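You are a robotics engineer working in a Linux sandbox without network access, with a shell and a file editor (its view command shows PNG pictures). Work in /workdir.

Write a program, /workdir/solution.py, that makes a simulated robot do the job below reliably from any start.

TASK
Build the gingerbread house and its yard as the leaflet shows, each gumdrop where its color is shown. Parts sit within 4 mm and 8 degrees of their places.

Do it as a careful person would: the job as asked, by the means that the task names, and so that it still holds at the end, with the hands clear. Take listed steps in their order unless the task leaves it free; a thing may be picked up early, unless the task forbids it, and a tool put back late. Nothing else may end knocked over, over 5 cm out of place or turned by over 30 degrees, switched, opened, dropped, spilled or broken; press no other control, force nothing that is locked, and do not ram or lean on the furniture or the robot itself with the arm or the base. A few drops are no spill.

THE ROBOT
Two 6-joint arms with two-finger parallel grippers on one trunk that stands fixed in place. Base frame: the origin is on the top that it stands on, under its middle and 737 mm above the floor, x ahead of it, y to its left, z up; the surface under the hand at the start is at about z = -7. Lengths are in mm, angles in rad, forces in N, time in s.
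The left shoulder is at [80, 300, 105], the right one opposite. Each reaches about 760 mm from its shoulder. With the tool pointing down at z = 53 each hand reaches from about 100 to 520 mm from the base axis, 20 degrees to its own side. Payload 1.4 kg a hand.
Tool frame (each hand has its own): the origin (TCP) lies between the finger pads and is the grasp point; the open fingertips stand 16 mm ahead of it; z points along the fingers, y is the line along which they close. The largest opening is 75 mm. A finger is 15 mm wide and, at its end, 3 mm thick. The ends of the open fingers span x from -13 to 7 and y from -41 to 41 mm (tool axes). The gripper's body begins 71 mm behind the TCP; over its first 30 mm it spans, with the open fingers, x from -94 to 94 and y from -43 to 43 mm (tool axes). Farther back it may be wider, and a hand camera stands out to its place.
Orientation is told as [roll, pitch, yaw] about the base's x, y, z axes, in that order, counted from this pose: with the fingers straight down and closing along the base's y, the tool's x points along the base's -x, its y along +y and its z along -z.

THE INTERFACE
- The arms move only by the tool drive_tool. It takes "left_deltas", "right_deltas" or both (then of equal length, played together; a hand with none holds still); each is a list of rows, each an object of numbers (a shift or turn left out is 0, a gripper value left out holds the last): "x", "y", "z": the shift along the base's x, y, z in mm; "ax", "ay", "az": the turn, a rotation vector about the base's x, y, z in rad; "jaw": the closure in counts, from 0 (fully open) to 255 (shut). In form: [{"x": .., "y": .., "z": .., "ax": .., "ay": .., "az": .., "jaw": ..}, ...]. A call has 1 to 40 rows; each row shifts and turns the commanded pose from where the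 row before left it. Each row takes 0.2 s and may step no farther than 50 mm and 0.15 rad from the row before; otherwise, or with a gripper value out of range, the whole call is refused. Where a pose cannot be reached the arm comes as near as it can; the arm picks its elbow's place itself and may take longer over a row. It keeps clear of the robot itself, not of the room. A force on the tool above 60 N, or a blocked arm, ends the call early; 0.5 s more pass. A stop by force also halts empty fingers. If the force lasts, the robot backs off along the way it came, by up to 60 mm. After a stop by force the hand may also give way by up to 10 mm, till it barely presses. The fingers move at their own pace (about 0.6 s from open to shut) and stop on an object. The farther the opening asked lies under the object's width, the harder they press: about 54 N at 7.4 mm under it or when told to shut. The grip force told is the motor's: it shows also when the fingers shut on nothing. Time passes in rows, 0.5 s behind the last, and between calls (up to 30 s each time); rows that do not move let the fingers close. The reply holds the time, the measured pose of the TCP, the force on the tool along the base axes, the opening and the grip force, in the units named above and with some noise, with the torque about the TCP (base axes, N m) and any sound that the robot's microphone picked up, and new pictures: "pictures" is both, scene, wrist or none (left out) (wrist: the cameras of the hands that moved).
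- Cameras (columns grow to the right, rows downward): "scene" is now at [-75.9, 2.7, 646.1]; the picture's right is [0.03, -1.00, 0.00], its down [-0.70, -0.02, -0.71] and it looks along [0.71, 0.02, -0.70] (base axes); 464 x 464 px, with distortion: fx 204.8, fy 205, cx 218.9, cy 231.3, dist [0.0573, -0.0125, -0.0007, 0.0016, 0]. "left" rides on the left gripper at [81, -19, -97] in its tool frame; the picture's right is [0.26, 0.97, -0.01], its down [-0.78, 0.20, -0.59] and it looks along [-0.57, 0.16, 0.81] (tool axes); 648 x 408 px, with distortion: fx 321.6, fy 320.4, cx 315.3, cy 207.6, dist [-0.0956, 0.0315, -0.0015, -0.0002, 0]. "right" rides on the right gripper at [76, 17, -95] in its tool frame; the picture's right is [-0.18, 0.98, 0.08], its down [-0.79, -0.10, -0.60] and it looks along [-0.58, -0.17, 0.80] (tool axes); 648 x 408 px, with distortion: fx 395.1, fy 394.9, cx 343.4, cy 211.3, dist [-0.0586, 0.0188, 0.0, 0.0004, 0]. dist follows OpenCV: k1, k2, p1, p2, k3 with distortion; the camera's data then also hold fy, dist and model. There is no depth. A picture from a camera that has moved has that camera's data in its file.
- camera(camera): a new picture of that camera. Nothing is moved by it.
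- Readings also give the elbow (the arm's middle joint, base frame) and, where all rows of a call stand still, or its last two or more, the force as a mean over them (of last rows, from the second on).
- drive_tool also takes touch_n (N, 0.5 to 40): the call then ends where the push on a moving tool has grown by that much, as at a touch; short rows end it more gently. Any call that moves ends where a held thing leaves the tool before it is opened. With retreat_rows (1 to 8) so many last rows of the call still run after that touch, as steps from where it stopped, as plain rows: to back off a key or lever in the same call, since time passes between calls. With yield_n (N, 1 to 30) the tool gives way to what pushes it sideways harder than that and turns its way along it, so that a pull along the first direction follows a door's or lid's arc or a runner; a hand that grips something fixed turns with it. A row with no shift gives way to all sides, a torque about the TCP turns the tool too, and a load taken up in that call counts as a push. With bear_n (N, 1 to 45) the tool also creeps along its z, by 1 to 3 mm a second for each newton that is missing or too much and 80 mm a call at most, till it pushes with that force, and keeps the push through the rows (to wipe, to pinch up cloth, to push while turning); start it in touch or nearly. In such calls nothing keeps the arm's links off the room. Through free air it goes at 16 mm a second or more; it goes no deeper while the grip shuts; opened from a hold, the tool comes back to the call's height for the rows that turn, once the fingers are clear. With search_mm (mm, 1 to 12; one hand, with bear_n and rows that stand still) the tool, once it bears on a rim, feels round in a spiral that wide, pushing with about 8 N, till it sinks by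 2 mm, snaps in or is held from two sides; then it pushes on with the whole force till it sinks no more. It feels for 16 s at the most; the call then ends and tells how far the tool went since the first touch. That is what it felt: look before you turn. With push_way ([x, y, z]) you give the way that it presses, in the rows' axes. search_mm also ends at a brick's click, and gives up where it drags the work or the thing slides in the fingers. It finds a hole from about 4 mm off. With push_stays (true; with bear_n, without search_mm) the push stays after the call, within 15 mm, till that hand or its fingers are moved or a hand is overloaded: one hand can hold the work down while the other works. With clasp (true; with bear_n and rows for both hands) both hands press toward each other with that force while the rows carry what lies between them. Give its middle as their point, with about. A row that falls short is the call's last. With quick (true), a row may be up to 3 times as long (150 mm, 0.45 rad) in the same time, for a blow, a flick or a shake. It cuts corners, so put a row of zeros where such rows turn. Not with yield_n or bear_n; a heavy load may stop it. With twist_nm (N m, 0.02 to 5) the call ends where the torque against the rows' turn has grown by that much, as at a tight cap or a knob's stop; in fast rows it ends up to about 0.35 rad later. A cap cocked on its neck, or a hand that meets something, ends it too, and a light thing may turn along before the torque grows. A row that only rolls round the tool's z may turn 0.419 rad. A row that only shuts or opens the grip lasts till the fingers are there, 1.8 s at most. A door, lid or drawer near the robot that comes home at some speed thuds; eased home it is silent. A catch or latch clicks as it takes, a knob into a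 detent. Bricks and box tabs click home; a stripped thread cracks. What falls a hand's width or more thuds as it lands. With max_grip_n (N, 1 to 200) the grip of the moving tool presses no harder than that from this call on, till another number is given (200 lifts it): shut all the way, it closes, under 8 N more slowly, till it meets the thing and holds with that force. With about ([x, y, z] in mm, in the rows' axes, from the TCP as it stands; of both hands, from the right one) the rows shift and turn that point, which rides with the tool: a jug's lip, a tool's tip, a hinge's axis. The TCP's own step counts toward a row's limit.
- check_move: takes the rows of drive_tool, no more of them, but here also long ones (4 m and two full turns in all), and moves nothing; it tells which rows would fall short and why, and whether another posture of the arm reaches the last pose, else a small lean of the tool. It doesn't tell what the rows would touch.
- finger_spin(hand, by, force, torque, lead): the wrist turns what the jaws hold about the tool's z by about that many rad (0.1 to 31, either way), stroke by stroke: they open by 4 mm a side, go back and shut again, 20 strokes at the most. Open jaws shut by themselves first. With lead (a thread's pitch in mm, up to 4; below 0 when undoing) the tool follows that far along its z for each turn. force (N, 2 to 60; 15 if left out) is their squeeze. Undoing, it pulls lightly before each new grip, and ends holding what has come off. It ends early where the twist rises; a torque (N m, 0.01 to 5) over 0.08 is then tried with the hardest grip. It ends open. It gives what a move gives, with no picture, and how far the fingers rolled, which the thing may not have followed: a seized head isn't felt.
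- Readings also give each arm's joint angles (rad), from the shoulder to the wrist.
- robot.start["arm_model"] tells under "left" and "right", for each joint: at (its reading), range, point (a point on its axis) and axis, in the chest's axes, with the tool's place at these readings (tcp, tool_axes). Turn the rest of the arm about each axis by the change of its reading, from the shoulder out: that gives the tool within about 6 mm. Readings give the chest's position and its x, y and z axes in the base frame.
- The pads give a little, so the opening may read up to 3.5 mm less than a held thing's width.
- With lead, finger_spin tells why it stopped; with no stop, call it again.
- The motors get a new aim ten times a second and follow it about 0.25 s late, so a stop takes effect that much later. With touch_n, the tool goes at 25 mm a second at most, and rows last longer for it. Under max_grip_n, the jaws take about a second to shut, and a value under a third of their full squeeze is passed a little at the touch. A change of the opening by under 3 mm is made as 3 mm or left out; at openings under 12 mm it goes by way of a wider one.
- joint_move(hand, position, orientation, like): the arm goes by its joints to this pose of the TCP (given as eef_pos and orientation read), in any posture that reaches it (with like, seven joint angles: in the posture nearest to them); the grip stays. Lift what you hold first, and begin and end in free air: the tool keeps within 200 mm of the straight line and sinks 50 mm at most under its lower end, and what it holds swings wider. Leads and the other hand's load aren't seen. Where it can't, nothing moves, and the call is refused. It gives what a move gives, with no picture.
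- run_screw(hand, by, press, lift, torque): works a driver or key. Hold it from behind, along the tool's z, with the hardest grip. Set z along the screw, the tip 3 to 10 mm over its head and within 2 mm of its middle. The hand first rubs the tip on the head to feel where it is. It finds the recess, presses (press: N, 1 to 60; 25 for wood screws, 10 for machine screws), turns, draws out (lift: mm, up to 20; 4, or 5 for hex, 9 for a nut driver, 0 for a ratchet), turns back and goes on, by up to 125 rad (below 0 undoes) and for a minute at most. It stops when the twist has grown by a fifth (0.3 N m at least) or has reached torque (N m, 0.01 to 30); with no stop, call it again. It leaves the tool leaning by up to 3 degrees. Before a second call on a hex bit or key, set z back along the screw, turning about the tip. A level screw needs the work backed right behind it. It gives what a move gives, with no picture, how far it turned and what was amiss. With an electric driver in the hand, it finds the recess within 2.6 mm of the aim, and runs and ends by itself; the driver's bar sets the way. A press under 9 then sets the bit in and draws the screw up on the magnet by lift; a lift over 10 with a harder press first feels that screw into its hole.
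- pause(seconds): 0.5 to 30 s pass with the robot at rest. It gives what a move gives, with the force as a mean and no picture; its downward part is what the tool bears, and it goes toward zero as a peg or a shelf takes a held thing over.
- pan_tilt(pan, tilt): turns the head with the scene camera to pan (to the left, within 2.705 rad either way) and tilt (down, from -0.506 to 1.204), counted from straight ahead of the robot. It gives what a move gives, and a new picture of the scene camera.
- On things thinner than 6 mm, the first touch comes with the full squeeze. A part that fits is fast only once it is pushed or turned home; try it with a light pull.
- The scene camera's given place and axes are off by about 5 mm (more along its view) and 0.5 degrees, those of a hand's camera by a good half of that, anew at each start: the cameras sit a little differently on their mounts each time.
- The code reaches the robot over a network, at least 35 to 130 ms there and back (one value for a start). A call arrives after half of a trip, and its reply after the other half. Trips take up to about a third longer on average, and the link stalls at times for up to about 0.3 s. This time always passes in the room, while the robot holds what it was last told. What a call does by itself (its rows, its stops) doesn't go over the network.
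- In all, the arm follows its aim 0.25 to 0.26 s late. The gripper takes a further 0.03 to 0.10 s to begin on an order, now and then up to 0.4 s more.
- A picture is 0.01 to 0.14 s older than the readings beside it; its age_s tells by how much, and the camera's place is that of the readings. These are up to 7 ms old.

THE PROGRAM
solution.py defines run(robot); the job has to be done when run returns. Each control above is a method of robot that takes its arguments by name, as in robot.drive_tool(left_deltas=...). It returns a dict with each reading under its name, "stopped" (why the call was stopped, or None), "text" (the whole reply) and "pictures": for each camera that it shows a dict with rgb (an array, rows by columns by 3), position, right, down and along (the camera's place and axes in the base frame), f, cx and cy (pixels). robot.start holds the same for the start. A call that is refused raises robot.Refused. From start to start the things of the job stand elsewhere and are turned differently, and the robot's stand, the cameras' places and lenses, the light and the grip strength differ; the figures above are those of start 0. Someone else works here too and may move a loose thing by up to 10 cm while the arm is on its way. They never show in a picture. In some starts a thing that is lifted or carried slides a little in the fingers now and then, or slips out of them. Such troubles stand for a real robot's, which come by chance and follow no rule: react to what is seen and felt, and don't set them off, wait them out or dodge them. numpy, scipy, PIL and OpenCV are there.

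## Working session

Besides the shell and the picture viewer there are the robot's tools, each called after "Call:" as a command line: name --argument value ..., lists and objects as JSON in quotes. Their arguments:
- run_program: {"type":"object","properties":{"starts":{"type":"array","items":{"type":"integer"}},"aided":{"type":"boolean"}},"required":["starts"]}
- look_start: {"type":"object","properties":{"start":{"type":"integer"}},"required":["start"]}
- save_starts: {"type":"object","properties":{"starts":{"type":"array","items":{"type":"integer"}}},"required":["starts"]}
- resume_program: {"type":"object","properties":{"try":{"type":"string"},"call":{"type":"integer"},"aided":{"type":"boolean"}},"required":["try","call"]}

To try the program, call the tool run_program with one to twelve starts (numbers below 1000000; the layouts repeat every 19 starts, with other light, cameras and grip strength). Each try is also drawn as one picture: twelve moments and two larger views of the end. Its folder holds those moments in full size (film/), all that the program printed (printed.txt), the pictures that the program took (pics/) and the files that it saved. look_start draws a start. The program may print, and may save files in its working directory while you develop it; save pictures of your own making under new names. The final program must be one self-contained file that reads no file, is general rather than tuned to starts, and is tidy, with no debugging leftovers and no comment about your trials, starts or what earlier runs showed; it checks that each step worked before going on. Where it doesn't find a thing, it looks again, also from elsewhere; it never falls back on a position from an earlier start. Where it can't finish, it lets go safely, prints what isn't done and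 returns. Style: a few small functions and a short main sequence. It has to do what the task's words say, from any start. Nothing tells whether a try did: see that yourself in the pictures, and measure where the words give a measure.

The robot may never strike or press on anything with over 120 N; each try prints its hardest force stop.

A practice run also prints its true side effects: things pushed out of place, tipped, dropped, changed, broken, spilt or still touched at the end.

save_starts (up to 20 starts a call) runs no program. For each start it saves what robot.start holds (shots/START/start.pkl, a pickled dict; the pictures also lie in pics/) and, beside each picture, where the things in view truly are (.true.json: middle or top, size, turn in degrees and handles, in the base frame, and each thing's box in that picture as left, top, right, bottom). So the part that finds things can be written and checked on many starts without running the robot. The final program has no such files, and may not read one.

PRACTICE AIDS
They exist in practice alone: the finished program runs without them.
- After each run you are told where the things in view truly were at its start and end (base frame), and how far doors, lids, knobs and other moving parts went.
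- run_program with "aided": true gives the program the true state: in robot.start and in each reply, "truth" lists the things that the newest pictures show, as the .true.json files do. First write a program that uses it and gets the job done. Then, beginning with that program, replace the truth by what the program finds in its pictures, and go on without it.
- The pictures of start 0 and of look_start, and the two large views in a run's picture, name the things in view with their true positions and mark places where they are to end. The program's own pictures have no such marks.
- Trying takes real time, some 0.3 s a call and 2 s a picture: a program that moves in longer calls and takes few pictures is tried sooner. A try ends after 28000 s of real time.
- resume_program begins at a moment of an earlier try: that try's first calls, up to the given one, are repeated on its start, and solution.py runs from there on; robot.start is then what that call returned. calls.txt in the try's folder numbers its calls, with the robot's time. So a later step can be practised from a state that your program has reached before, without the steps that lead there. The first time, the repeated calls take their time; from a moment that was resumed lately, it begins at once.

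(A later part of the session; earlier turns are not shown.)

```bash
cd /workdir && cat src/40* src/45* src/50*
```

```text
# ---------------------------------------------------------------- fitting shapes to pictures

ACROSS = np.arange(-10, 10.1, 0.5)


def edge_evidence(view, points, tangents, outward=None, colours=None):
    """How much of an edge the picture has at each step along a contour's normals.

    Where the outward direction is known, an edge counts more if it has the right colour inside."""
    pixels = view.pixels(points)
    along = unit(view.pixels(points + 0.1 * tangents) - pixels)
    normals = along[:, ::-1] * (1, -1)
    if outward is not None:
        normals[((view.pixels(points + 0.1 * outward) - pixels) * normals).sum(1) < 0] *= -1
    lines = pixels[:, None] + ACROSS[:, None] * normals[:, None]
    change = np.gradient(sum(sample(view.log, lines + k * along[:, None]) for k in (-1, 0, 1)) / 3, 0.5, axis=1)
    rise = np.sqrt((change ** 2).mean(2))
    peak = (rise >= np.roll(rise, 1, 1)) & (rise >= np.roll(rise, -1, 1)) & (abs(ACROSS) < ACROSS[-1])
    evidence = peak * (rise / (rise + 0.03)) ** 2
    for colour in set(colours[outward.any(1)]) if outward is not None else ():
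        rows = outward.any(1) & (colours == colour)
        inside = sample(view.colours[colour], lines[rows] - 2 * normals[rows, None])
        evidence[rows] *= change[rows].sum(2) < 0 if colour in (PIPING, WHITE) else 0.4 + 0.6 * inside
    return view, points, normals, (2 * evidence + np.roll(evidence, 1, 1) + np.roll(evidence, -1, 1)) / 4


def align(edges, pivot, sigma, spreads, slacks=(1e-3,), before=None):
    """The small motion that lays contours on the pictures' edges; with an earlier one, it is about +- sigma.

    Besides, each picture may lie off by about so many pixels of slack."""
    slopes = np.vstack([np.einsum("nai,na->ni", view.slopes(points, pivot), normals) for view, points, normals, _ in edges])
    slopes, sigma = np.c_[slopes, block_diag(*[edge[2] for edge in edges])], np.r_[sigma, np.repeat(slacks, 2)]
    evidence, moved = np.vstack([edge[3] for edge in edges]), before.moved if before else 0 * sigma
    done = moved * (np.arange(len(sigma)) < 6)
    for spread in np.repeat(spreads, 4):
        pull = evidence * np.exp(-0.5 * ((ACROSS - (slopes @ (moved - done))[:, None]) / spread) ** 2) / spread + 1e-12
        moved, information = solve(slopes, pull @ ACROSS / pull.sum(1) + slopes @ done, pull.sum(1) / 15, sigma)
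    return SimpleNamespace(motion=pivot @ pose(*np.split(moved[:6] - done[:6], 2)) @ inv(pivot), moved=moved,
                           information=information[:6, :6], quality=pull.sum() / (len(pull) + 10))


def match_beads(view, things, reach, stride):
    """For each group of beads in sight: its middle, its weight and its agreement at shifts in the picture."""
    grey = cv2.GaussianBlur(view.log.mean(2), (0, 0), 0.7 * stride)
    shifts = grid(*[np.arange(-reach, reach + 1, stride)] * 2)
    found = []
    for points, brightness in bead_patches(view.eye):
        shown = view.shows(points, things)
        if shown.sum() >= 120:
            seen = sample(grey, view.pixels(points[shown])[:, None] + shifts)
            seen -= seen.mean(0)
            agreement = unit(brightness[shown] - brightness[shown].mean()) @ seen
            agreement /= np.sqrt((seen ** 2).sum(0) + len(seen) * 0.03 ** 2)
            found.append((points[shown].mean(0), min(1, shown.sum() / 400), agreement))
    return (shifts, *map(np.array, zip(*found))) if found else None


def shift_camera(view, middles, shifts, weights, sigma):
    """Move the view's camera so that most of the middles show shifted as told."""
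    slopes, trust = view.slopes(middles, view.pose), weights
    for _ in range(6):
        step = solve(slopes.reshape(-1, 6), shifts.ravel(), 2 * trust.repeat(2), sigma)[0]
        trust = weights / (1 + ((slopes @ step - shifts) ** 2).sum(1) / 4)
    view.pose = view.pose @ inv(pose(step[:3], step[3:]))


def locate_camera(view, things, searches, sigma):
    """Correct the view's pose by the beads that it shows; searches are (reach, stride) in pixels."""
    for reach, stride in searches:
        matches = match_beads(view, things, reach, stride)
        if matches:
            shifts, middles, weights, agreement = matches
            if reach > 30:
                side = 2 * reach // stride + 1
                near = [cv2.dilate(row.reshape(side, side), np.ones((3, 3))).ravel() for row in agreement]
                agreement[:] = weights @ (near + 0.3 * agreement) / weights.sum()
            shift_camera(view, middles, shifts[agreement.argmax(1)], weights * agreement.max(1).clip(0) ** 2, sigma)
    for spreads in ((2, 1.4, 1), (1, 0.8)):
        points, tangents = cake_contour(view.eye)
        shown = view.shows(points, things)
        fit = align([edge_evidence(view, points[shown], tangents[shown])], view.pose, sigma, spreads)
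        view.pose = inv(fit.motion) @ view.pose
    return fit


# ---------------------------------------------------------------- finding parts

# How far a fit may shift and turn a part that rests on a top, lies anyhow, or has just been let go.
RESTING, LOOSE, SETTLED = (5, 5, 2, 0.006, 0.006, 0.15), (5, 5, 5, 0.15, 0.15, 0.15), (2, 2, 2, 0.05, 0.05, 0.05)


def ground(points):
    """The height of the top that lies under each point."""
    heights = np.full(points.shape[:-1], TABLE_Z)
    for low, high in FIXTURES[1:3]:
        heights[((points > low) & (points < high))[..., :2].all(-1)] = high[2]
    return heights


def outline_evidence(view, thing, others):
    points, tangents, outward, colours = thing.shape.contour(carry(inv(thing.pose), view.eye)[0])
    points, turn = carry(thing.pose, points), thing.pose[:3, :3].T
    shown = view.shows(points, [thing, *others])
    return edge_evidence(view, points[shown], tangents[shown] @ turn, outward[shown] @ turn, colours[shown])


def fit_edges(shape, frame, views, others, sigma, pivot):
    """The thing of this shape, near this pose, whose edges lie best on the pictures."""
    thing = Thing(shape, frame)
    for spreads in ((5, 3, 2), (2, 1.4), (1, 0.8)):
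        edges = [outline_evidence(view, thing, others) for view in views]
        thing.fit = align(edges, pivot, sigma, spreads, [view.slack for view in views], thing.fit)
        thing.pose = thing.fit.motion @ thing.pose
    return thing


class Search:
    """A search for one shape by its colours, in those parts of the views that other things don't explain."""

    def __init__(self, shape, views, others):
        self.shape, self.views, self.others = shape, views, others
        colours, self.layers = np.unique(shape.skin[:, 7], return_inverse=True)
        masks = [view.unexplained(others) for view in views]
        self.clues = [np.vstack([(view.colours[colour] - 0.501) * mask for colour in colours]) for view, mask in zip(views, masks)]

    def clues_at(self, index, pixels, layers):
        height = len(self.views[index].free)
        return sample(self.clues[index], np.stack([pixels[..., 0], pixels[..., 1].clip(0, height - 1) + height * layers], -1))

    def rate(self, frames, count):
        """For each pose: the area that speaks for it less the area against it, and the area that is seen."""
        skin, areas = np.float32(self.shape.skin[:count]), np.zeros((2, len(frames)))
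        middles = carry(frames, self.shape.middle)[:, 0]
        for index, view in enumerate(self.views):
            ways = unit(view.eye - middles)
            near = (ways @ view.pose[:3, 2] < -0.55) & (norm(view.eye - middles, axis=1) < 520)
            weights = (np.einsum("ni,nij->nj", ways[near], frames[near, :3, :3]) @ skin[:, 3:6].T).clip(0) * skin[:, 6]
            clues = self.clues_at(index, view.pixels(skin[:, :3], frames[near]), self.layers[:count])
            areas[:, near] += (weights * clues).sum(1), (weights * (clues != 0)).sum(1)
        return areas * len(self.shape.skin) / len(skin)

    def guesses(self, low, high, loose, count=5000):
        """Poses that put the shape where its colours show within or under a box."""
        low = np.append(low[:2], TABLE_Z)
        spots = RANDOM.uniform(low, high, (int(np.prod(np.subtract(high, low)) / 250) + 2000, 3)).astype(np.float32)
        spots = spots[(spots[:, 2] > ground(spots)) & (loose | (spots[:, 2] < ground(spots) + self.shape.high[2] + 10))]
        anchors = RANDOM.integers(len(self.layers), size=len(spots))
        votes = sum(self.clues_at(i, view.pixels(spots), self.layers[anchors]) for i, view in enumerate(self.views))
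        votes = np.float64(votes).clip(1e-4, 2) ** 2
        chosen = RANDOM.choice(len(spots), count, p=votes / votes.sum())
        frames = turned(Z, RANDOM.uniform(0, 2 * np.pi, count)) @ RANDOM.choice(self.shape.stances, count)
        frames = pose(turn=RANDOM.normal(0, 1, (count, 3)) * RANDOM.choice((0.2, 1.5), (count, 1)) * loose) @ frames
        shifts = spots[chosen] - carry(frames, self.shape.skin[anchors[chosen], None, :3])[:, 0]
        if not loose:
            shifts[:, 2] = ground(shifts) + RANDOM.choice((0, 8.5), count)
        return pose(shifts) @ frames

    def climb(self, frames, loose, sizes, points):
        """The poses, bettered by ever smaller random steps about the shape's middle."""
        centre, rows = pose(self.shape.middle), np.arange(len(frames))
        for size in np.geomspace(*sizes):
            steps = RANDOM.normal(0, size, (len(frames), 16, 6)) * (RANDOM.random((len(frames), 16, 6)) < 0.6) * (1, 1, 0.4, loose, loose, 1)
            steps[..., 3:] /= norm(self.shape.high - self.shape.middle)
            steps[:, 0] = 0
            tried = stepped(frames[:, None] @ centre, steps) @ inv(centre)
            frames = tried[rows, self.rate(tried.reshape(-1, 4, 4), points)[0].reshape(len(rows), -1).argmax(1)]
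        return frames

    def best(self, frames, count, points):
        """So many of the best poses that differ clearly from each other."""
        balance, seen = self.rate(frames, points)
        frames, chosen = frames[np.argsort(-balance / np.sqrt(seen + 1))], []
        marks = np.c_[carry(frames, self.shape.middle)[:, 0] / norm(self.shape.high - self.shape.middle), frames[:, :3, 2]]
        while len(frames) and len(chosen) < count:
            chosen.append(frames[0])
            apart = norm(marks - marks[0], axis=1) > 0.3
            frames, marks = frames[apart], marks[apart]
        return np.array(chosen)

    def judge(self, frame, sigma, pivot=None):
        """The thing that is fitted from this pose on, with a measure of how well it fits."""
        middle = carry(frame, self.shape.middle)
        views = sorted(self.views, key=lambda view: norm(view.eye - middle)
                       / (0.1 + view.shows(carry(frame, self.shape.skin[:40, :3]), self.others).mean()))
        thing = fit_edges(self.shape, frame, views[:4], self.others, sigma, pose(middle[0]) if pivot is None else pivot)
        (balance,), (seen,) = self.rate(thing.pose[None], 600)
        thing.match = balance / (0.5 * seen + 0.03 * self.shape.skin[:, 6].sum())
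        thing.merit = thing.fit.quality + 0.4 * thing.match
        thing.sure = thing.fit.quality + 0.2 * thing.match > 0.42 and thing.match > 0.05
        thing.likely = thing.fit.quality + 0.25 * thing.match > 0.33
        return thing

    def polish(self, thing, sigma, pivot=None):
        """The best among a fit and those that begin farther along the thing's length."""
        along = np.eye(3)[(self.shape.high - self.shape.low).argmax()]
        fits = [self.judge(thing.pose @ pose(shift * along), sigma, pivot) for shift in (-13, -6, 6, 13)]
        best = max(fits, key=lambda each: each.merit)
        return best if best.merit > thing.merit + 0.01 and norm(best.middle - thing.middle) > 2 else thing

    def within(self, low, high, loose=False):
        """The thing that fits best within a box: in one of its stances or, if loose, in any pose."""
        points = int(1.5 * len(self.shape.skin) ** 0.5)
        frames = self.climb(self.best(self.guesses(low, high, loose), 30, points // 2), loose, (9, 3, 7), points)
        frames = self.climb(self.best(frames, 6, 4 * points), loose, (5, 0.7, 12), 4 * points)
        return max((self.judge(frame, LOOSE if loose else RESTING) for frame in self.best(frames, 4, 400)), key=lambda thing: thing.merit)


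# ---------------------------------------------------------------- an arm

# Cross-sections of a finger in the tool's frame: z, the two ends in x, and the thickness.
FINGER = np.array([(16, 5, -8, 2.8), (0, 6, -23, 4.8), (-22, 7, -44, 11.5), (-36, 7.5, -62, 16.5),
                   (-48, 8, -92, 21), (-62, 8, -94, 23)])
PALM = grid((4, -94), (-42, 42), (-63, -100))
PARKED = np.array([0.15, -0.3, -0.05, -0.3, 0, 0])


def finger_balls():
    """Balls (x, y, z, radius) that fill a finger whose pad lies at y = 0."""
    balls, z = [], 14.4
    while z > -62:
        rear, front, thickness = (np.interp(-z, -FINGER[:, 0], column) for column in FINGER.T[1:])
        radius = thickness / 2
        count = int((rear - front - thickness) / (radius + 2)) + 2
        balls += [(x, radius, z, radius) for x in np.linspace(rear - radius, front + radius, count)]
        z -= radius + 2.5
    return np.array(balls)


FINGER_BALLS = finger_balls()
LINK_BALLS = {1: grid([0], [0], np.arange(0, 265, 44), [42]),
              2: np.linspace((20, 0, 60, 44), (245, 0, 60, 44), 6),
              3: np.array([(0, 0, -37, 48), (0, 0, -74, 48), (50, 0, -70, 52)]),
              6: np.r_[grid((-14, -34, -56, -76), (-26, -9, 9, 26), [-80], [21]), grid([-44], [0], (-112, -140), [34])]}


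def gap_to_itself(centres, radii):
    """The least gap between the balls of an arm's hand and those of its upper arm."""
    return (norm(centres[..., 16:38, None, :] - centres[..., None, :7, :], axis=-1) - radii[16:38, None] - radii[:7]).min((-1, -2))


class Arm:
    """One arm: its calibration against the cake board, its readings and its moves."""

    def __init__(self, robot, side, cake_pose):
        self.robot, self.side, self.reply = robot, side, robot.start
        self.parked = PARKED * (1 if side == "left" else (-1, 1, 1, 1, 1, 1))
        self.shoulder = pose(robot.start["chest position"] + robot.start["arm_model"][side]["point"][0] * (X + Y))
        self.aim = self.tool_reading()
        self.joints = self.meant = self.joints_read(self.aim)
        self.play = 0.0
        self.given_mount = inv(self.aim) @ View(robot.start["pictures"][side]).reading
        self.given_base = inv(cake_pose @ turned(Y, 0.017))
        self.sightings, self.held, self.grip = [], None, np.eye(4)
        self.cast, self.backdrop = np.zeros(3), None
        self.adopt(np.zeros(7), np.zeros(18))

    def adopt(self, shared, own):
        """Take over the errors that both arms share (cake pose, scale) and its own (base, camera, joints)."""
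        self.shared, self.own, self.per_mm, self.offsets = shared, own, 1 / (1 + shared[6]), own[12:]
        self.base = pose(shared[:3], shared[3:6]) @ self.given_base @ pose(own[:3], own[3:6]) @ self.shoulder
        self.mount = sized(self.given_mount @ pose(own[6:9], own[9:12]), self.per_mm)

    def tool_reading(self):
        turn = Rotation.from_euler("xyz", self.reply[self.side + "_orientation"]).as_rotvec()
        return pose(self.reply[self.side + "_eef_pos"], turn) @ FINGERS_DOWN

    def joints_read(self, reading):
        return joint_angles(inv(self.shoulder) @ reading)[0]

    def frames(self, joints):
        """Where the joints and the tool truly are at these readings."""
        return sized(self.base @ link_frames(joints + self.offsets + sag(joints)), self.per_mm)

    def reach(self, tools):
        """About which readings put the tool at these poses, and the margin to the arm's limits there."""
        joints, margin = joint_angles(inv(self.base) @ sized(tools, 1 / self.per_mm))
        joints = joints - self.offsets
        limits = np.minimum(joints - JOINT_RANGE[0], JOINT_RANGE[1] - joints).min(-1)
        return joints, np.minimum(np.minimum(margin + 0.1, limits), joints[..., 2] + 1.1)

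    def joints_for(self, tools):
        joints = self.reach(tools)[0]
        return joints - sag(joints)

    def balls(self, joints, opening):
        """Centres and radii of balls that fill the arm."""
        frames = self.frames(joints)
        camera = np.linspace((*(self.mount[:3, 3] - 14 * self.mount[:3, 2]) / self.per_mm, 25), (0, 0, -115, 10), 4)
        groups = [(frames[..., link, :, :], balls) for link, balls in (*LINK_BALLS.items(), (6, camera))]
        for side in (1, -1):
            pad = frames[..., 6, :, :] @ pose(np.multiply.outer(side * self.per_mm * opening / 2, Y))
            groups.append((pad, FINGER_BALLS * (1, side, 1, 1)))
        return (np.concatenate([carry(frame, balls[:, :3] * self.per_mm) for frame, balls in groups], -2),
                np.concatenate([balls[:, 3] * self.per_mm for _, balls in groups]))

    def body(self, joints):
        """Balls that fill the arm and what it holds."""
        centres, radii = self.balls(joints, self.opening)
        if self.held:
            load = carry(self.frames(joints)[..., 6, :, :] @ self.grip, self.held.shape.skin[:150, :3])
            return np.concatenate([centres, load], -2), np.pad(radii, (0, load.shape[-2]), constant_values=2)
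        return centres, radii

    def as_thing(self, joints, swell=1.0):
        centres, radii = self.balls(joints, self.opening)
        return Thing(Balls(centres, swell * radii))

    def hulls(self):
        """Corners of convex bodies that make up the hand and the forearm as they stand now."""
        frames = self.frames(self.true_joints)
        for side in (1, -1):
            sections = [grid(ends, side * (self.opening / 2 + np.array([0, thick])), [z]) for z, *ends, thick in FINGER]
            yield from (carry(frames[6], np.r_[pair] * self.per_mm) for pair in zip(sections, sections[1:]))
        yield carry(frames[6], PALM * self.per_mm)
        for link, balls in LINK_BALLS.items():
            yield from (carry(frames[link], ball[:3] + ball[3] * unit(grid(*[(-1, 0, 1)] * 3))) for ball in balls if ball[3] > 30)

    @property
    def true_joints(self):
        return self.joints - self.play * np.eye(6)[0]

    @property
    def tool(self):
        return self.frames(self.true_joints)[6]

    @property
    def opening(self):
        return self.reply[self.side + "_opening"]

    @property
    def grip_force(self):
        return self.reply[self.side + "_grip_force"]

    def note(self, reading):
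        joints = self.joints_read(reading)
        self.play = np.clip(self.play + joints[0] - self.joints[0], -SHOULDER_PLAY, SHOULDER_PLAY)
        self.joints = joints
        if self.held:
            self.held.pose = self.tool @ self.grip

    def add_sighting(self, view, information):
        doubt = inv(information / 2 + 1e-6 * np.eye(6)) + np.diag([0.3] * 3 + [0.001] * 3) ** 2
        self.sightings.append((view.joints, view.pose, np.linalg.cholesky(inv(doubt)).T))

    def misfits(self):
        """By how many standard deviations the calibration misses each measured camera pose."""
        if not self.sightings:
            return np.zeros(0)
        joints, measured, roots = map(np.array, zip(*self.sightings))
        return np.einsum("nij,nj->ni", roots, twist(inv(measured) @ self.frames(joints)[:, 6] @ self.mount)).ravel()

    def picture(self):
        view = View(self.robot.camera(camera=self.side)["pictures"][self.side])
        self.note(view.reading @ inv(self.given_mount))
        view.arm, view.joints, view.pose = self, self.true_joints, self.tool @ self.mount
        view.cast, view.backdrop = self.cast, self.backdrop
        return view

    def send(self, rows, **options):
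        """Play rows of drive_tool; False if the arm was stopped or fell short."""
        for first in range(0, len(rows), 40):
            self.reply = self.robot.drive_tool(**{self.side + "_deltas": rows[first:first + 40]}, **options)
            self.note(self.tool_reading())
            stopped = self.reply["stopped"] or "out of reach" in self.reply["text"] or "short by" in self.reply["text"]
            if stopped:
                self.aim = self.tool_reading()
            if self.held and self.grip_force < 0.4:
                part, self.held = self.held, None
                raise Trouble(f"the {part.shape.name} slipped out of the fingers")
            if stopped:
                return False
        return True

    def rows_for(self, path):
        """Rows that take the joints through a path, leading each by as much as its friction holds it back."""
        lead, leads = np.zeros(6), []
        for change in np.diff(np.r_[[self.true_joints], path], axis=0):
            lead = (lead + 3 * change).clip(-FRICTION_LAG, FRICTION_LAG)
            leads.append(lead)
        aims = np.r_[[self.aim], self.shoulder @ link_frames(path + leads)[:, 6]]
        return [dict(zip(("x", "y", "z", "ax", "ay", "az"), map(float, step))) for step in step_between(aims[:-1], aims[1:])], aims[-1]

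    def follow(self, path):
        rows, self.aim = self.rows_for(path)
        self.meant = path[-1]
        return self.send(rows + [{}])

    def trim(self, share):
        """Make up in later moves for a share of what the arm now lies off the place that was meant."""
        meant, reached = self.shoulder @ link_frames(np.array([self.meant, self.true_joints]))[:, 6]
        self.aim = stepped(self.aim, share * step_between(meant, reached))

    def swing_through(self, stops, pace=1.0):
        """Go through these readings along straight lines in joint space, easing in and out of each."""
        path = [self.joints]
        for stop in stops:
            tools = link_frames(np.linspace(path[-1], stop, 13))[:, 6]
            steps = step_between(tools[:-1], tools[1:]) * 12
            rows = int(max(norm(steps[:, :3], axis=1).max() / 29, norm(steps[:, 3:], axis=1).max() / 0.09) / pace) + 2
            path.extend(path[-1] + np.outer(0.5 - 0.5 * np.cos(np.pi * np.arange(1, rows + 1) / rows), stop - path[-1]))
        return self.follow(np.array(path[1:]))

    def slide_to(self, tool, stride=8.0):
        """Take the tool to a pose along a straight line."""
        start = self.tool
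        step = step_between(start, tool)
        rows = int(max(norm(step[:3]) / stride, norm(step[3:]) / 0.06)) + 1
        return self.follow(self.joints_for(stepped(start, np.linspace(0, step, rows + 1)[1:])))

    def settle(self, tool, tolerance=0.7):
        """Slide to a pose, and make up for the joints' softness till the readings agree with it."""
        for _ in range(5):
            stopped = not self.slide_to(tool)
            miss = norm(step_between(self.tool, tool) * (1, 1, 0.8, 30, 30, 30))
            if stopped or miss > 8:
                raise Trouble(f"the {self.side} hand doesn't get to its place")
            self.trim(0.3 if miss < 1.5 else 0.6)
            if miss < tolerance:
                break

    def set_jaws(self, opening):
        self.send([{"jaw": float(np.clip(255 * (1 - opening / 75), 0, 255))}])

    def squeeze(self, width, force):
        """Shut the fingers a little farther each time, till they press a part of this width with at least this force.

        The jaws go by whole millimetres, and would add three if they were left short of what is asked."""
        aim = width / self.per_mm - 0.7 - force / 7
        for _ in range(5):
            aim = self.opening - round(self.opening - aim)
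            self.set_jaws(aim + 0.28)
            if self.grip_force >= force:
                return self.opening * self.per_mm < width + 2.5
            self.set_jaws(max(self.opening + 4, 13))
            aim -= 0.8
        return False


SHARED_SIGMA = np.r_[[15] * 3, 0.01, 0.01, 0.05, 0.04]
OWN_SIGMA = np.r_[10, 6, 4, [0.005] * 3, [3] * 3, [0.005] * 3, 0.015, 0.01, 0.015, [0.04] * 3]


def calibrate(arms):
    """Fit the cake's pose, the kit's scale and both arms' errors to the camera poses measured so far."""
    def misfit(errors):
        for arm, own in zip(arms, errors[7:].reshape(2, -1)):
            arm.adopt(errors[:7], own)
        return np.concatenate([arm.misfits() for arm in arms])

    errors, sigma = np.r_[arms[0].shared, arms[0].own, arms[1].own], np.r_[SHARED_SIGMA, OWN_SIGMA, OWN_SIGMA]
    for _ in range(2):
        now = misfit(errors)
        slopes = np.transpose([misfit(errors + step) - now for step in np.diag(sigma * 1e-3)]) / (sigma * 1e-3)
        wanted, weights = slopes @ errors - now, np.ones(len(now))
        for _ in range(6):
            errors = solve(slopes, wanted, weights, sigma)[0]
            weights = (1 / (1 + ((slopes @ errors - wanted).reshape(-1, 6) ** 2).mean(1) / 3)).repeat(6)
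    return np.sqrt((misfit(errors).reshape(-1, 6) ** 2).mean(1))
```

```bash
cd /workdir && cat src/60* src/65* src/70*
```

```text
# ---------------------------------------------------------------- moving about and looking

def viewpoints(count=12000):
    """Ways to look at a point: the hand's turn, the point's direction from the camera, a factor on the distance."""
    pitch, side, roll, farther = RANDOM.uniform((-1.5, -1.1, -2, -0.3), (0.4, 1.1, 2, 0.5), (count, 4)).T
    spots = RANDOM.choice(unit(grid((-0.38, 0.38), [-0.16], [1])), count)
    return turned(Y, pitch) @ turned(X, side) @ turned(Z, roll) @ FINGERS_DOWN, spots, np.exp(farther)


HAND_TURNS, SPOTS, FARTHER = viewpoints()
WAYS = (turned(Z, 2.4 * np.arange(150)) @ turned(Y, np.arccos(np.linspace(-1, 0, 150))))[:, :3, 2]


class Bench:
    """The two arms and all that is known to stand round them."""

    def __init__(self, robot):
        cake_pose = find_cake(View(robot.start["pictures"]["scene"]))
        self.arms = [Arm(robot, side, cake_pose) for side in ("left", "right")]
        self.parts, self.avoided = [], []
        self.fixtures = [Thing(Block(low, high)) for low, high in FIXTURES + RACKS + ROOM_WALLS]
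        self.fixtures += [Thing(Block(low, high), inv(cake_pose)) for low, high in ROBOT_BODY]
        self.fixtures += [Thing(Block((-3, -240, -20), (150, 250, 330)), LEAFLET)]
        self.fixtures += [Thing(Balls(beads[:, :3] + (beads[0, 4] - beads[0, 3]) * Z, beads[:, 3])) for beads in BEADS]

    def other(self, arm):
        return self.arms[arm is self.arms[0]]

    def others(self, part):
        return [each for each in self.parts if each is not part]

    def scenery(self, part):
        """All that stands still while a part is moved."""
        return self.fixtures + self.avoided + self.others(part)

    @contextmanager
    def avoiding(self, things):
        """Keep clear of these things too, for a while."""
        self.avoided = things
        try:
            yield
        finally:
            self.avoided = []

    def gaps(self, arm, joints):
        """How near the arm comes to anything, itself included, at each of these readings."""
        (centres, radii), other = arm.body(joints), self.other(arm)
        things = self.scenery(arm.held) + [other.as_thing(other.joints, 1.3)]
        return np.minimum(clearance(things, centres[..., 3:, :], radii[3:]), gap_to_itself(centres, radii))

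    def route(self, arm, goal):
        """The stops of a short way to these readings that keeps clear of everything."""
        start, rng = arm.joints, np.random.default_rng(0)
        shares = grid(*[(0, 0.15, 0.35, 0.65, 1)] * 2)[:, :, None]
        shares = np.r_[shares, rng.uniform(0, 1, (150, 2, 1))]
        ends = np.array([start, goal])
        stops = ends + shares * ((0, -0.2, -0.25, -0.3, 0, 0) - ends) * (0, 1, 1, 1, 0.5, 0)
        stops[25:] += rng.normal(0, 0.15, stops[25:].shape)
        stops = stops.clip(*JOINT_RANGE + [[0.02], [-0.02]])
        for index in np.argsort(shares.sum((1, 2)) + (np.arange(len(shares)) >= 25) * 2, kind="stable"):
            way = np.r_[[start], stops[index][shares[index, :, 0] > 0], [goal]]
            path = np.vstack([np.linspace(a, b, int(abs(b - a).max() / 0.03) + 3) for a, b in zip(way, way[1:])])
            gaps, spots = self.gaps(arm, path), arm.frames(path)[:, 6, :3, 3]
            needed = (gaps[[0, -1]] - 2 + 0.1 * cdist(spots, spots[[0, -1]])).min(1).clip(max=16)
            if (gaps >= needed).all():
                return way[1:]
        raise Trouble(f"the {arm.side} arm has no free way")

    def travel(self, arm, goal):
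        for _ in range(2):
            if arm.swing_through(self.route(arm, goal), 0.6 if arm.held else 1):
                return arm.trim(0.3)
        raise Trouble(f"the {arm.side} arm was stopped on its way")

    def picture(self, arm):
        view = arm.picture()
        for corners in itertools.chain(*(each.hulls() for each in self.arms)):
            view.cover(corners)
        return view

    def viewpoint(self, arm, point, distance, dislike):
        """The readings from which to look at a point; dislike is a cost for each of the ways."""
        turns = turned(Z, np.arctan2(*(point - arm.base[:3, 3] * arm.per_mm)[1::-1])) @ HAND_TURNS
        cameras = turns @ arm.mount
        ways = np.einsum("nij,nj->ni", cameras[:, :3, :3], SPOTS)
        joints, margin = arm.reach(pose(point - ways * distance * FARTHER[:, None] - cameras[:, :3, 3]) @ turns)
        costs = (dislike[(ways @ WAYS.T).argmax(1)] + abs(np.log(FARTHER))
                 + 0.03 * abs(joints - arm.joints).sum(1) + barred(margin < 0.06))
        best = cheapest(costs, lambda chosen: barred(self.gaps(arm, joints[chosen]) < 20))[0]
        if best is None:
            raise Trouble(f"the {arm.side} arm has no place to look from")
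        return joints[best]

    def look(self, arm, point, distance, dislike):
        self.travel(arm, self.viewpoint(arm, point, distance, dislike))
        return self.picture(arm)

    def park(self, arm):
        if abs(arm.joints - arm.parked).max() > 0.1:
            self.travel(arm, arm.parked)

    def nearest_arm(self, point):
        """The arm that stands nearest to a point, with the other one out of its way."""
        arm = min(self.arms, key=lambda each: norm(each.base[:3, 3] * each.per_mm - point))
        self.park(self.other(arm))
        return arm


# ---------------------------------------------------------------- getting to know the bench

# The hand's pitch, lean and roll, and the camera's least distance from the cake board.
CALIBRATION_POSES = ((-0.2, 0, 0, 310), (-0.5, 0, 0.3, 290), (-0.45, -0.45, 1.4, 270), (-0.5, 0.45, -1.4, 270),
                     (-0.3, 0.3, -0.7, 190), (-0.1, 0, 0, 190), (-0.4, -0.2, 0.9, 190), (-0.5, -0.1, -1.7, 190),
                     (-0.5, 0.1, 1.7, 190))
AREA = np.array([(-240, -560, TABLE_Z), (260, 500, 110)])
FLOOR = grid(np.arange(-190, 221, 25), np.arange(-500, 451, 25), [5])


def learn_colours(arm, views):
    """Take the camera's colour cast from the icing, and then the tones of the wood and of the table."""
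    def seen(height):
        points = grid(np.arange(-170, 171, 7), np.arange(-480, 481, 7), [height])
        points = points[ground(points) == height]
        return np.vstack([sample(view.log, view.pixels(points[view.shows(points)])) for view in views])

    icing = seen(0)
    arm.cast = np.median(icing - icing.mean(1, keepdims=True), 0)
    arm.backdrop = [np.median(tones_of(seen(height) - arm.cast), 0) for height in (WOOD_Z, TABLE_Z)]


def calibrate_arm(bench, arm):
    """Look at the cake board's beads in many postures, and fit the arm's errors to what is seen."""
    ahead, views = unit(-arm.base[:3, 3] * (X + Y)), []
    for index, (pitch, lean, roll, nearest) in enumerate(CALIBRATION_POSES):
        turn = turned(Z, np.arctan2(ahead[1], ahead[0])) @ turned(Y, pitch) @ turned(X, lean) @ turned(Z, roll) @ FINGERS_DOWN
        point = -10 * X if nearest > 200 else -45 * X + 40 * np.cross(Z, ahead) * (-1) ** index
        reaches = np.outer(np.arange(nearest, 500, 10), unit(Z - 0.2 * Y))
        joints, margin = arm.reach(pose(point - carry(turn @ arm.mount, reaches)) @ turn)
        usable = (margin > 0.03) & (bench.gaps(arm, joints) > 24)
        if usable.any():
            bench.travel(arm, joints[usable.argmax()])
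            views.append(bench.picture(arm))
            fit = locate_camera(views[-1], [], ((60, 3), (16, 2), (5, 1))[len(arm.sightings) > 3:], [6] * 3 + [0.06] * 3)
            if fit.quality > 0.4:
                arm.add_sighting(views[-1], fit.information)
                calibrate(bench.arms)
    bench.park(arm)
    if len(arm.sightings) < 4:
        raise Trouble(f"the {arm.side} camera can't make out the cake board")
    learn_colours(arm, views)


def fresh_slant(point, views):
    """A cost for each way of looking at a point, low for slanting ways from which it hasn't been seen."""
    earlier = [unit(point - view.eye) for view in views if view.shows(point[None])[0]]
    return 2 * abs(WAYS[:, 2] + 0.8) + sum(np.exp(5 * (WAYS @ way - 1)) for way in earlier)


def hiddenness(thing, others):
    """A cost for each way of looking at a thing, low where much of it shows."""
    skin = thing.shape.skin[:40]
    points = np.tile(carry(thing.pose, skin[:, :3]), (len(WAYS), 1))
    shown = ((-WAYS @ thing.pose[:3, :3] @ skin[:, 3:6].T).clip(0) * skin[:, 6]).ravel()
    for other in others:
        rows = np.flatnonzero(shown)
        shown[rows] *= ~other.hides(points[rows], points[rows] - 200 * WAYS[rows // len(skin)])
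    areas = shown.reshape(len(WAYS), -1).sum(1)
    return -np.log(areas / (areas.max() + 1e-6) + 0.05)


def located(bench, view):
    """The view, with its pose corrected by as much of the cake board as it shows."""
    if locate_camera(view, bench.parts, [(5, 1)], [1] * 3 + [0.003] * 3).quality > 0.4:
        view.slack = 0.5
    return view


def look_at(bench, thing, others, views, arm=None):
    """One more picture of a thing, from a side that the views haven't shown."""
    distance = 150 + 1.3 * norm(thing.shape.high - thing.shape.middle)
    dislike = fresh_slant(thing.middle, views) + hiddenness(thing, others + bench.fixtures[1:3])
    return bench.look(arm or bench.nearest_arm(thing.middle), thing.middle, distance, dislike)


def explore(bench, views, interest):
    """One more picture of that part of the floor which is of interest and has been seen least."""
    seen = sum(view.shows(FLOOR, bench.parts) * ramp(norm(FLOOR - view.eye, axis=1), 520, 380) for view in views)
    point = FLOOR[(np.exp(-(cdist(FLOOR, FLOOR) / 110) ** 2) @ (interest * 0.3 ** seen)).argmax()]
    return bench.look(bench.nearest_arm(point), point, 300, fresh_slant(point, views) - 0.4 * abs(WAYS[:, 0]))


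def find_parts(bench, interest, looks):
    """Look round for the parts of the kit that aren't known; what stays doubtful is looked at again when it is needed."""
    views, doubtful = [], []
    for attempt in range(5):
        for thing in doubtful[:3]:
            with suppress(Trouble):
                views.append(look_at(bench, thing, bench.parts, views))
        for _ in range(looks if attempt == 0 else 2):
            with suppress(Trouble):
                views.append(explore(bench, views, interest))
        doubtful = []
        for index, kind in enumerate(KIT):
            for loose in (False, False, True)[:2 + (attempt > 0)]:
                if sum(part.shape is kind for part in bench.parts) == KIT[:index].count(kind):
                    thing = Search(kind, views[-18:], bench.parts).within(*AREA, loose)
                    if thing.sure:
                        bench.parts.append(thing)
                    doubtful = [each for each in doubtful if each.shape is not kind] + [thing] * (not thing.sure)
        if not doubtful:
            break
    bench.parts += [thing for thing in doubtful if thing.likely]


def refind(part, views, others, reach):
    """The best fit for a part in new views, within a reach of where it was."""
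    search = Search(part.shape, views, others)
    corners = carry(part.pose, part.shape.skin[:200, :3])
    box = corners.min(0) - reach, corners.max(0) + reach
    best = max(search.judge(part.pose, RESTING), search.within(*box), key=lambda thing: thing.merit)
    best = search.polish(best, RESTING)
    loose = search.judge(best.pose, LOOSE) if best.sure else search.within(*box, loose=True)
    tilted = loose.pose[2, :3] @ best.pose[2, :3] < np.cos(0.06)
    return loose if tilted and loose.merit > best.merit + 0.03 else best


def inspect(bench, part):
    """Measure a part from close by; False if it isn't there."""
    others, views = bench.others(part), []
    for count in (2, 1):
        for _ in range(count):
            views.append(located(bench, look_at(bench, part, others, views)))
        found = refind(part, views, others, 30)
        if found.sure:
            break
    if found.likely and found.match > 0:
        part.pose = found.pose
    return part.pose is found.pose


def look_again(bench, part):
    """Search for a part that has gone from its place, near by at first."""
    bench.parts.remove(part)
    find_parts(bench, 0.01 + np.exp(-(norm((FLOOR - part.middle)[:, :2], axis=1) / 110) ** 2), 3)


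def read_leaflet(bench):
    """The colours of the gumdrops' places, as the leaflet's view from above shows them."""
    hues = {RED: 0.35, YELLOW: 1.35, GREEN: 2.2, PURPLE: -0.6}
    spots = carry(LEAFLET, grid([0], np.arange(-190, 0, 0.5), np.arange(10, 70, 0.5)))
    middle, views = spots.mean(0), []
    for _ in range(5):
        views.append(bench.look(bench.nearest_arm(middle), middle, 230, fresh_slant(middle, views) - 2 * WAYS @ LEAFLET[:3, 0]))
        view = views[-1]
        red, green, blue = np.exp(sample(view.log, view.pixels(spots)) - view.cast).T * view.shows(spots)
        chroma = cv2.blur(np.c_[red - green, green - blue].reshape(380, 120, 2), (5, 5)) @ (1, 1j)
        dots = {colour: np.float32(abs(chroma) * ramp(abs(np.angle(chroma * np.exp(-1j * hue))), 0.75, 0.25))
                for colour, hue in hues.items()}
        places = np.int32((0.59 * (GUMDROPS_AT - GUMDROPS_AT.mean(0))).round())
        scores = {order: np.min([np.roll(cv2.dilate(dots[colour], np.ones((5, 5))), -place, (1, 0))
                                 for colour, place in zip(order, places)], 0).max() for order in itertools.permutations(hues)}
        second, best = sorted(scores, key=scores.get)[-2:]
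        if scores[best] > 1.4 * scores[second] + 4:
            return best
    raise Trouble("can't read the gumdrops' colours in the leaflet")


def survey(bench):
    """Calibrate the arms and find the parts."""
    for arm in bench.arms:
        arm.swing_through([arm.joints + (0, -0.35, 0.1, -0.15, 0, 0), arm.parked])
        arm.set_jaws(4)
    with bench.avoiding([Thing(Block(low, high)) for low, high in STOCK]):
        for arm in bench.arms:
            calibrate_arm(bench, arm)
        find_parts(bench, np.ones(len(FLOOR)), 12)


# ---------------------------------------------------------------- planning how to hold a part

# Points of a finger's pad in the tool's frame, the share by which the fingers open, and a cost for holding a part so.
PADS = np.array([(-3, 0, 5, 1, 0), (-2, 0, 9, 1, 0.1), (-1.5, 0, 12, 1, 0.3), (-1.5, 0, 14, 1, 0.7), (2.5, 0, 13.5, 1, 0.8),
                 (-6.5, 0, 13.5, 1, 0.8), (-1.5, 0, 14, 0.6, 1.1), (3.5, 0, 14.5, 0.6, 1.5), (-7, 0, 14.5, 0.6, 1.5)])
BACKED_OFF = pose(np.outer((0, 12, 24, 32, 40), -Z))


class Holds:
    """All the ways in which the fingers can hold one kind of part.

    A pinch is: its point, the way across the part (degrees about z, from x, and out of level),
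    the width there, how much wider the fingers may open, and a cost. The entry is the depth of the part's seat."""

    def __init__(self, symmetry, force, entry, pinches):
        self.symmetries, self.force, self.entry = turned(Z, np.arange(symmetry) * 2 * np.pi / symmetry), force, entry
        flips = (-90, 90) if symmetry == 2 else [90]
        pinch, pad, flip, tilt = np.int32(grid(range(len(pinches)), range(len(PADS)), flips, range(-180, 180, 10))).T
        pinches, pads = np.array(pinches, float)[pinch], PADS[pad]
        across, slant, self.widths, wider, costs = pinches.T[3:]
        turns = turned(Z, np.radians(across + flip)) @ turned(X, np.radians(slant)) @ turned(Y, np.radians(tilt))
        self.tools = pose(pinches[:, :3]) @ turns @ FINGERS_DOWN @ pose(-pads[:, :3])
        self.openings, self.costs = self.widths + wider * pads[:, 3], costs + pads[:, 4]


def faces(*points):
    return [(0, y, z, 0, 0, 6, 11, y / 60) for y, z in points]


HOLDS = {GABLE: Holds(2, 13, 8, faces((0, 88), (20, 76), (53, 50)) + [(0, 53.15, 46, 90, 0, 21.1, 4, 4)]),
         WALL: Holds(2, 13, 42, faces((0, 56), (15, 56)) + [(0, 51.05, 22, 90, 0, 13.5, 4, 4)]),
         FENCE: Holds(2, 13, 8, faces((0, 20), (13.65, 20)) + [(0, 0, 18, 90, 0, 63.6, 8, 4)]),
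         TREE: Holds(2, 13, 8, faces((0, 52), (0, 42)) + [(0, 0, 33, 90, 0, 32.6, 10, 4)]),
         ROOF: Holds(2, 14, 7, [(0, 0, 13, across, 0, 19.2, 10, 0) for across in range(0, 180, 15)]),
         RIDGE: Holds(2, 9, 11, [(x, 0, 6, 90, 0, 21, 10, x / 60) for x in (0, 20)]),
         CHIMNEY: Holds(24, 3, 12, [(0, 0, z, 0, 0, 18.7, 11, 0) for z in (24, 30)]),
         PUMPKIN: Holds(24, 2.5, 5, [(0, 0, 10.5, 0, slant, 28, 10, abs(slant) / 12) for slant in (0, -15, 15)]),
         **dict.fromkeys(GUMDROPS.values(), Holds(24, 2, 5, [(0, 0, 10, 0, 0, 15.5, 10, 0)]))}


def backed_off(arm, tool):
    """The pose from which the hand comes in to a hold; it lies nearer where the arm is at its limits."""
    poses = tool @ BACKED_OFF
    return poses[2 + (arm.reach(poses[3:])[1] > 0.03).sum()]


class Site:
    """What it costs one arm to take hold of a part, or to let go of it, at one pose."""

    def __init__(self, bench, arm, part, frame):
        self.arm, self.holds, self.things = arm, HOLDS[part.shape], bench.scenery(part)
        self.frames, lifts = frame @ self.holds.symmetries, pose(np.outer(np.arange(25, 121, 5), Z))
        self.lift = lifts[clearance(self.things, carry(lifts @ frame, part.shape.skin[:300, :3]), 0, 10).argmax()]
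        self.things.append(Thing(part.shape, frame))
        tools = self.frames @ self.holds.tools[:, None]
        self.costs, downward = np.full(tools.shape[:2], np.inf), tools[..., 2, 2] < -0.25
        margins = arm.reach(self.passages(tools[downward]))[1]
        self.costs[downward] = barred(margins[:, :-1].min(1) < 0.025) + 0.03 / margins.min(1).clip(0.025) + 1 + tools[downward][:, 2, 2]
        self.checked = np.isinf(self.costs)

    def passages(self, tools):
        """The poses that the hand passes on its way in and out."""
        lifted = [sized(self.lift, share) @ tools for share in (0.4, 1)]
        return np.stack([tools @ back for back in BACKED_OFF[:3]] + lifted + [tools @ BACKED_OFF[-1]], 1)

    def full_costs(self, rows):
        """The least cost of each of these holds, with what it adds that things stand near or in the camera's way."""
        which, turns = np.nonzero(~self.checked[rows])
        if len(which):
            joints = self.arm.joints_for(self.passages(self.frames[turns] @ self.holds.tools[rows[which]]))
            centres, radii = self.arm.balls(joints, self.holds.openings[rows[which], None])
            gaps = np.minimum(clearance(self.things[:-1], centres[..., 3:, :], 1.25 * radii[3:], 8).min(1),
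                              clearance(self.things[-1:], centres[:, :3], radii, 8).min(1) * 2)
            gaps = np.minimum(gaps, gap_to_itself(centres, radii).min(1) / 3 - 1)
            self.costs[rows[which], turns] += barred(gaps < -1) + np.interp(gaps, (-1, 0.5, 1.5, 3, 8), (7, 1.5, 0.65, 0.25, 0))
            eyes = (self.arm.frames(joints[:, 1])[:, 6] @ self.arm.mount)[:, :3, 3]
            sight = np.linspace(self.things[-1].middle + 10 * Z, eyes, 12, axis=1)[:, 1:]
            self.costs[rows[which], turns] += ramp(clearance(self.things[:-1], sight, 0, 10), 9, 3)
            self.checked[rows] = True
        return self.costs[rows].min(1)


def plan_leg(start, end):
    """The best hold for taking a part from one site to another; its cost is infinite if there is none."""
    holds = start.holds
    rough = start.costs.min(1) + end.costs.min(1)
    best, cost = cheapest(holds.costs + rough, lambda rows: start.full_costs(rows) + end.full_costs(rows) - rough[rows])
    if best is None:
        return SimpleNamespace(cost=cost)
    turn = holds.symmetries[start.costs[best].argmin()]
    return SimpleNamespace(arm=start.arm, hold=turn @ holds.tools[best], width=holds.widths[best], opening=holds.openings[best],
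                           end=end.frames[end.costs[best].argmin()] @ inv(turn), lifts=(start.lift, end.lift), cost=cost)


def stages(bench, part, count=600):
    """Poses in which the part can stand on a free, level spot beside the cake board; the freest come first."""
    spots = RANDOM.uniform((-200, -400, 0), (180, 400, 0), (count, 3))
    frames = pose(spots + np.outer(ground(spots), Z)) @ turned(Z, RANDOM.uniform(0, 2 * np.pi, count))
    under = ground(carry(frames, grid(*zip(part.shape.low - 12, part.shape.high + 12))))
    gaps = clearance(bench.scenery(part)[2:], carry(frames, part.shape.skin[:150, :3]), 0, 40)
    usable = (np.ptp(under, axis=1) == 0) & (gaps > 12)
    return frames[usable][np.argsort((abs(spots[:, 1]) / 10 - gaps + RANDOM.uniform(0, 30, count))[usable])]


def plan_move(bench, part, goal):
    """The next leg of a part's way: to its goal or, where that is awkward, to a spot where it can be taken anew."""
    def sites(frame):
        return [Site(bench, arm, part, frame) for arm in bench.arms]

    def best_leg(starts, ends):
        return min(map(plan_leg, starts, ends), key=lambda leg: leg.cost)

    starts, ends, spots = sites(part.pose), sites(goal), stages(bench, part)
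    best = best_leg(starts, ends)
    least, lean = best.cost - 1, np.eye(4)
    if part.shape in GUMDROPS.values() and part.pose[2, 2] < 0.5:
        lean = pose(4 * Z, 0.5 * Y)
    for tried, stage in enumerate(spots[:30] if part.shape is not CHIMNEY else ()):
        if least < 1.5 + 0.25 * tried:
            break
        middles = sites(stage)
        second = best_leg(middles, ends)
        if second.cost < least:
            first = best_leg(starts, sites(stage @ lean) if lean[2, 3] else middles)
            if first.cost + second.cost < least:
                best, least = first, first.cost + second.cost
    if np.isinf(least):
        stance = max(part.shape.stances, key=lambda each: -abs(each[2, 2] - part.pose[2, 2]))
        best = min((best_leg(starts, sites(stage @ stance)) for stage in spots[:10]), key=lambda leg: leg.cost, default=best)
    if np.isinf(best.cost):
        raise Trouble(f"no hand can take the {part.shape.name} to its place")
    return best
```

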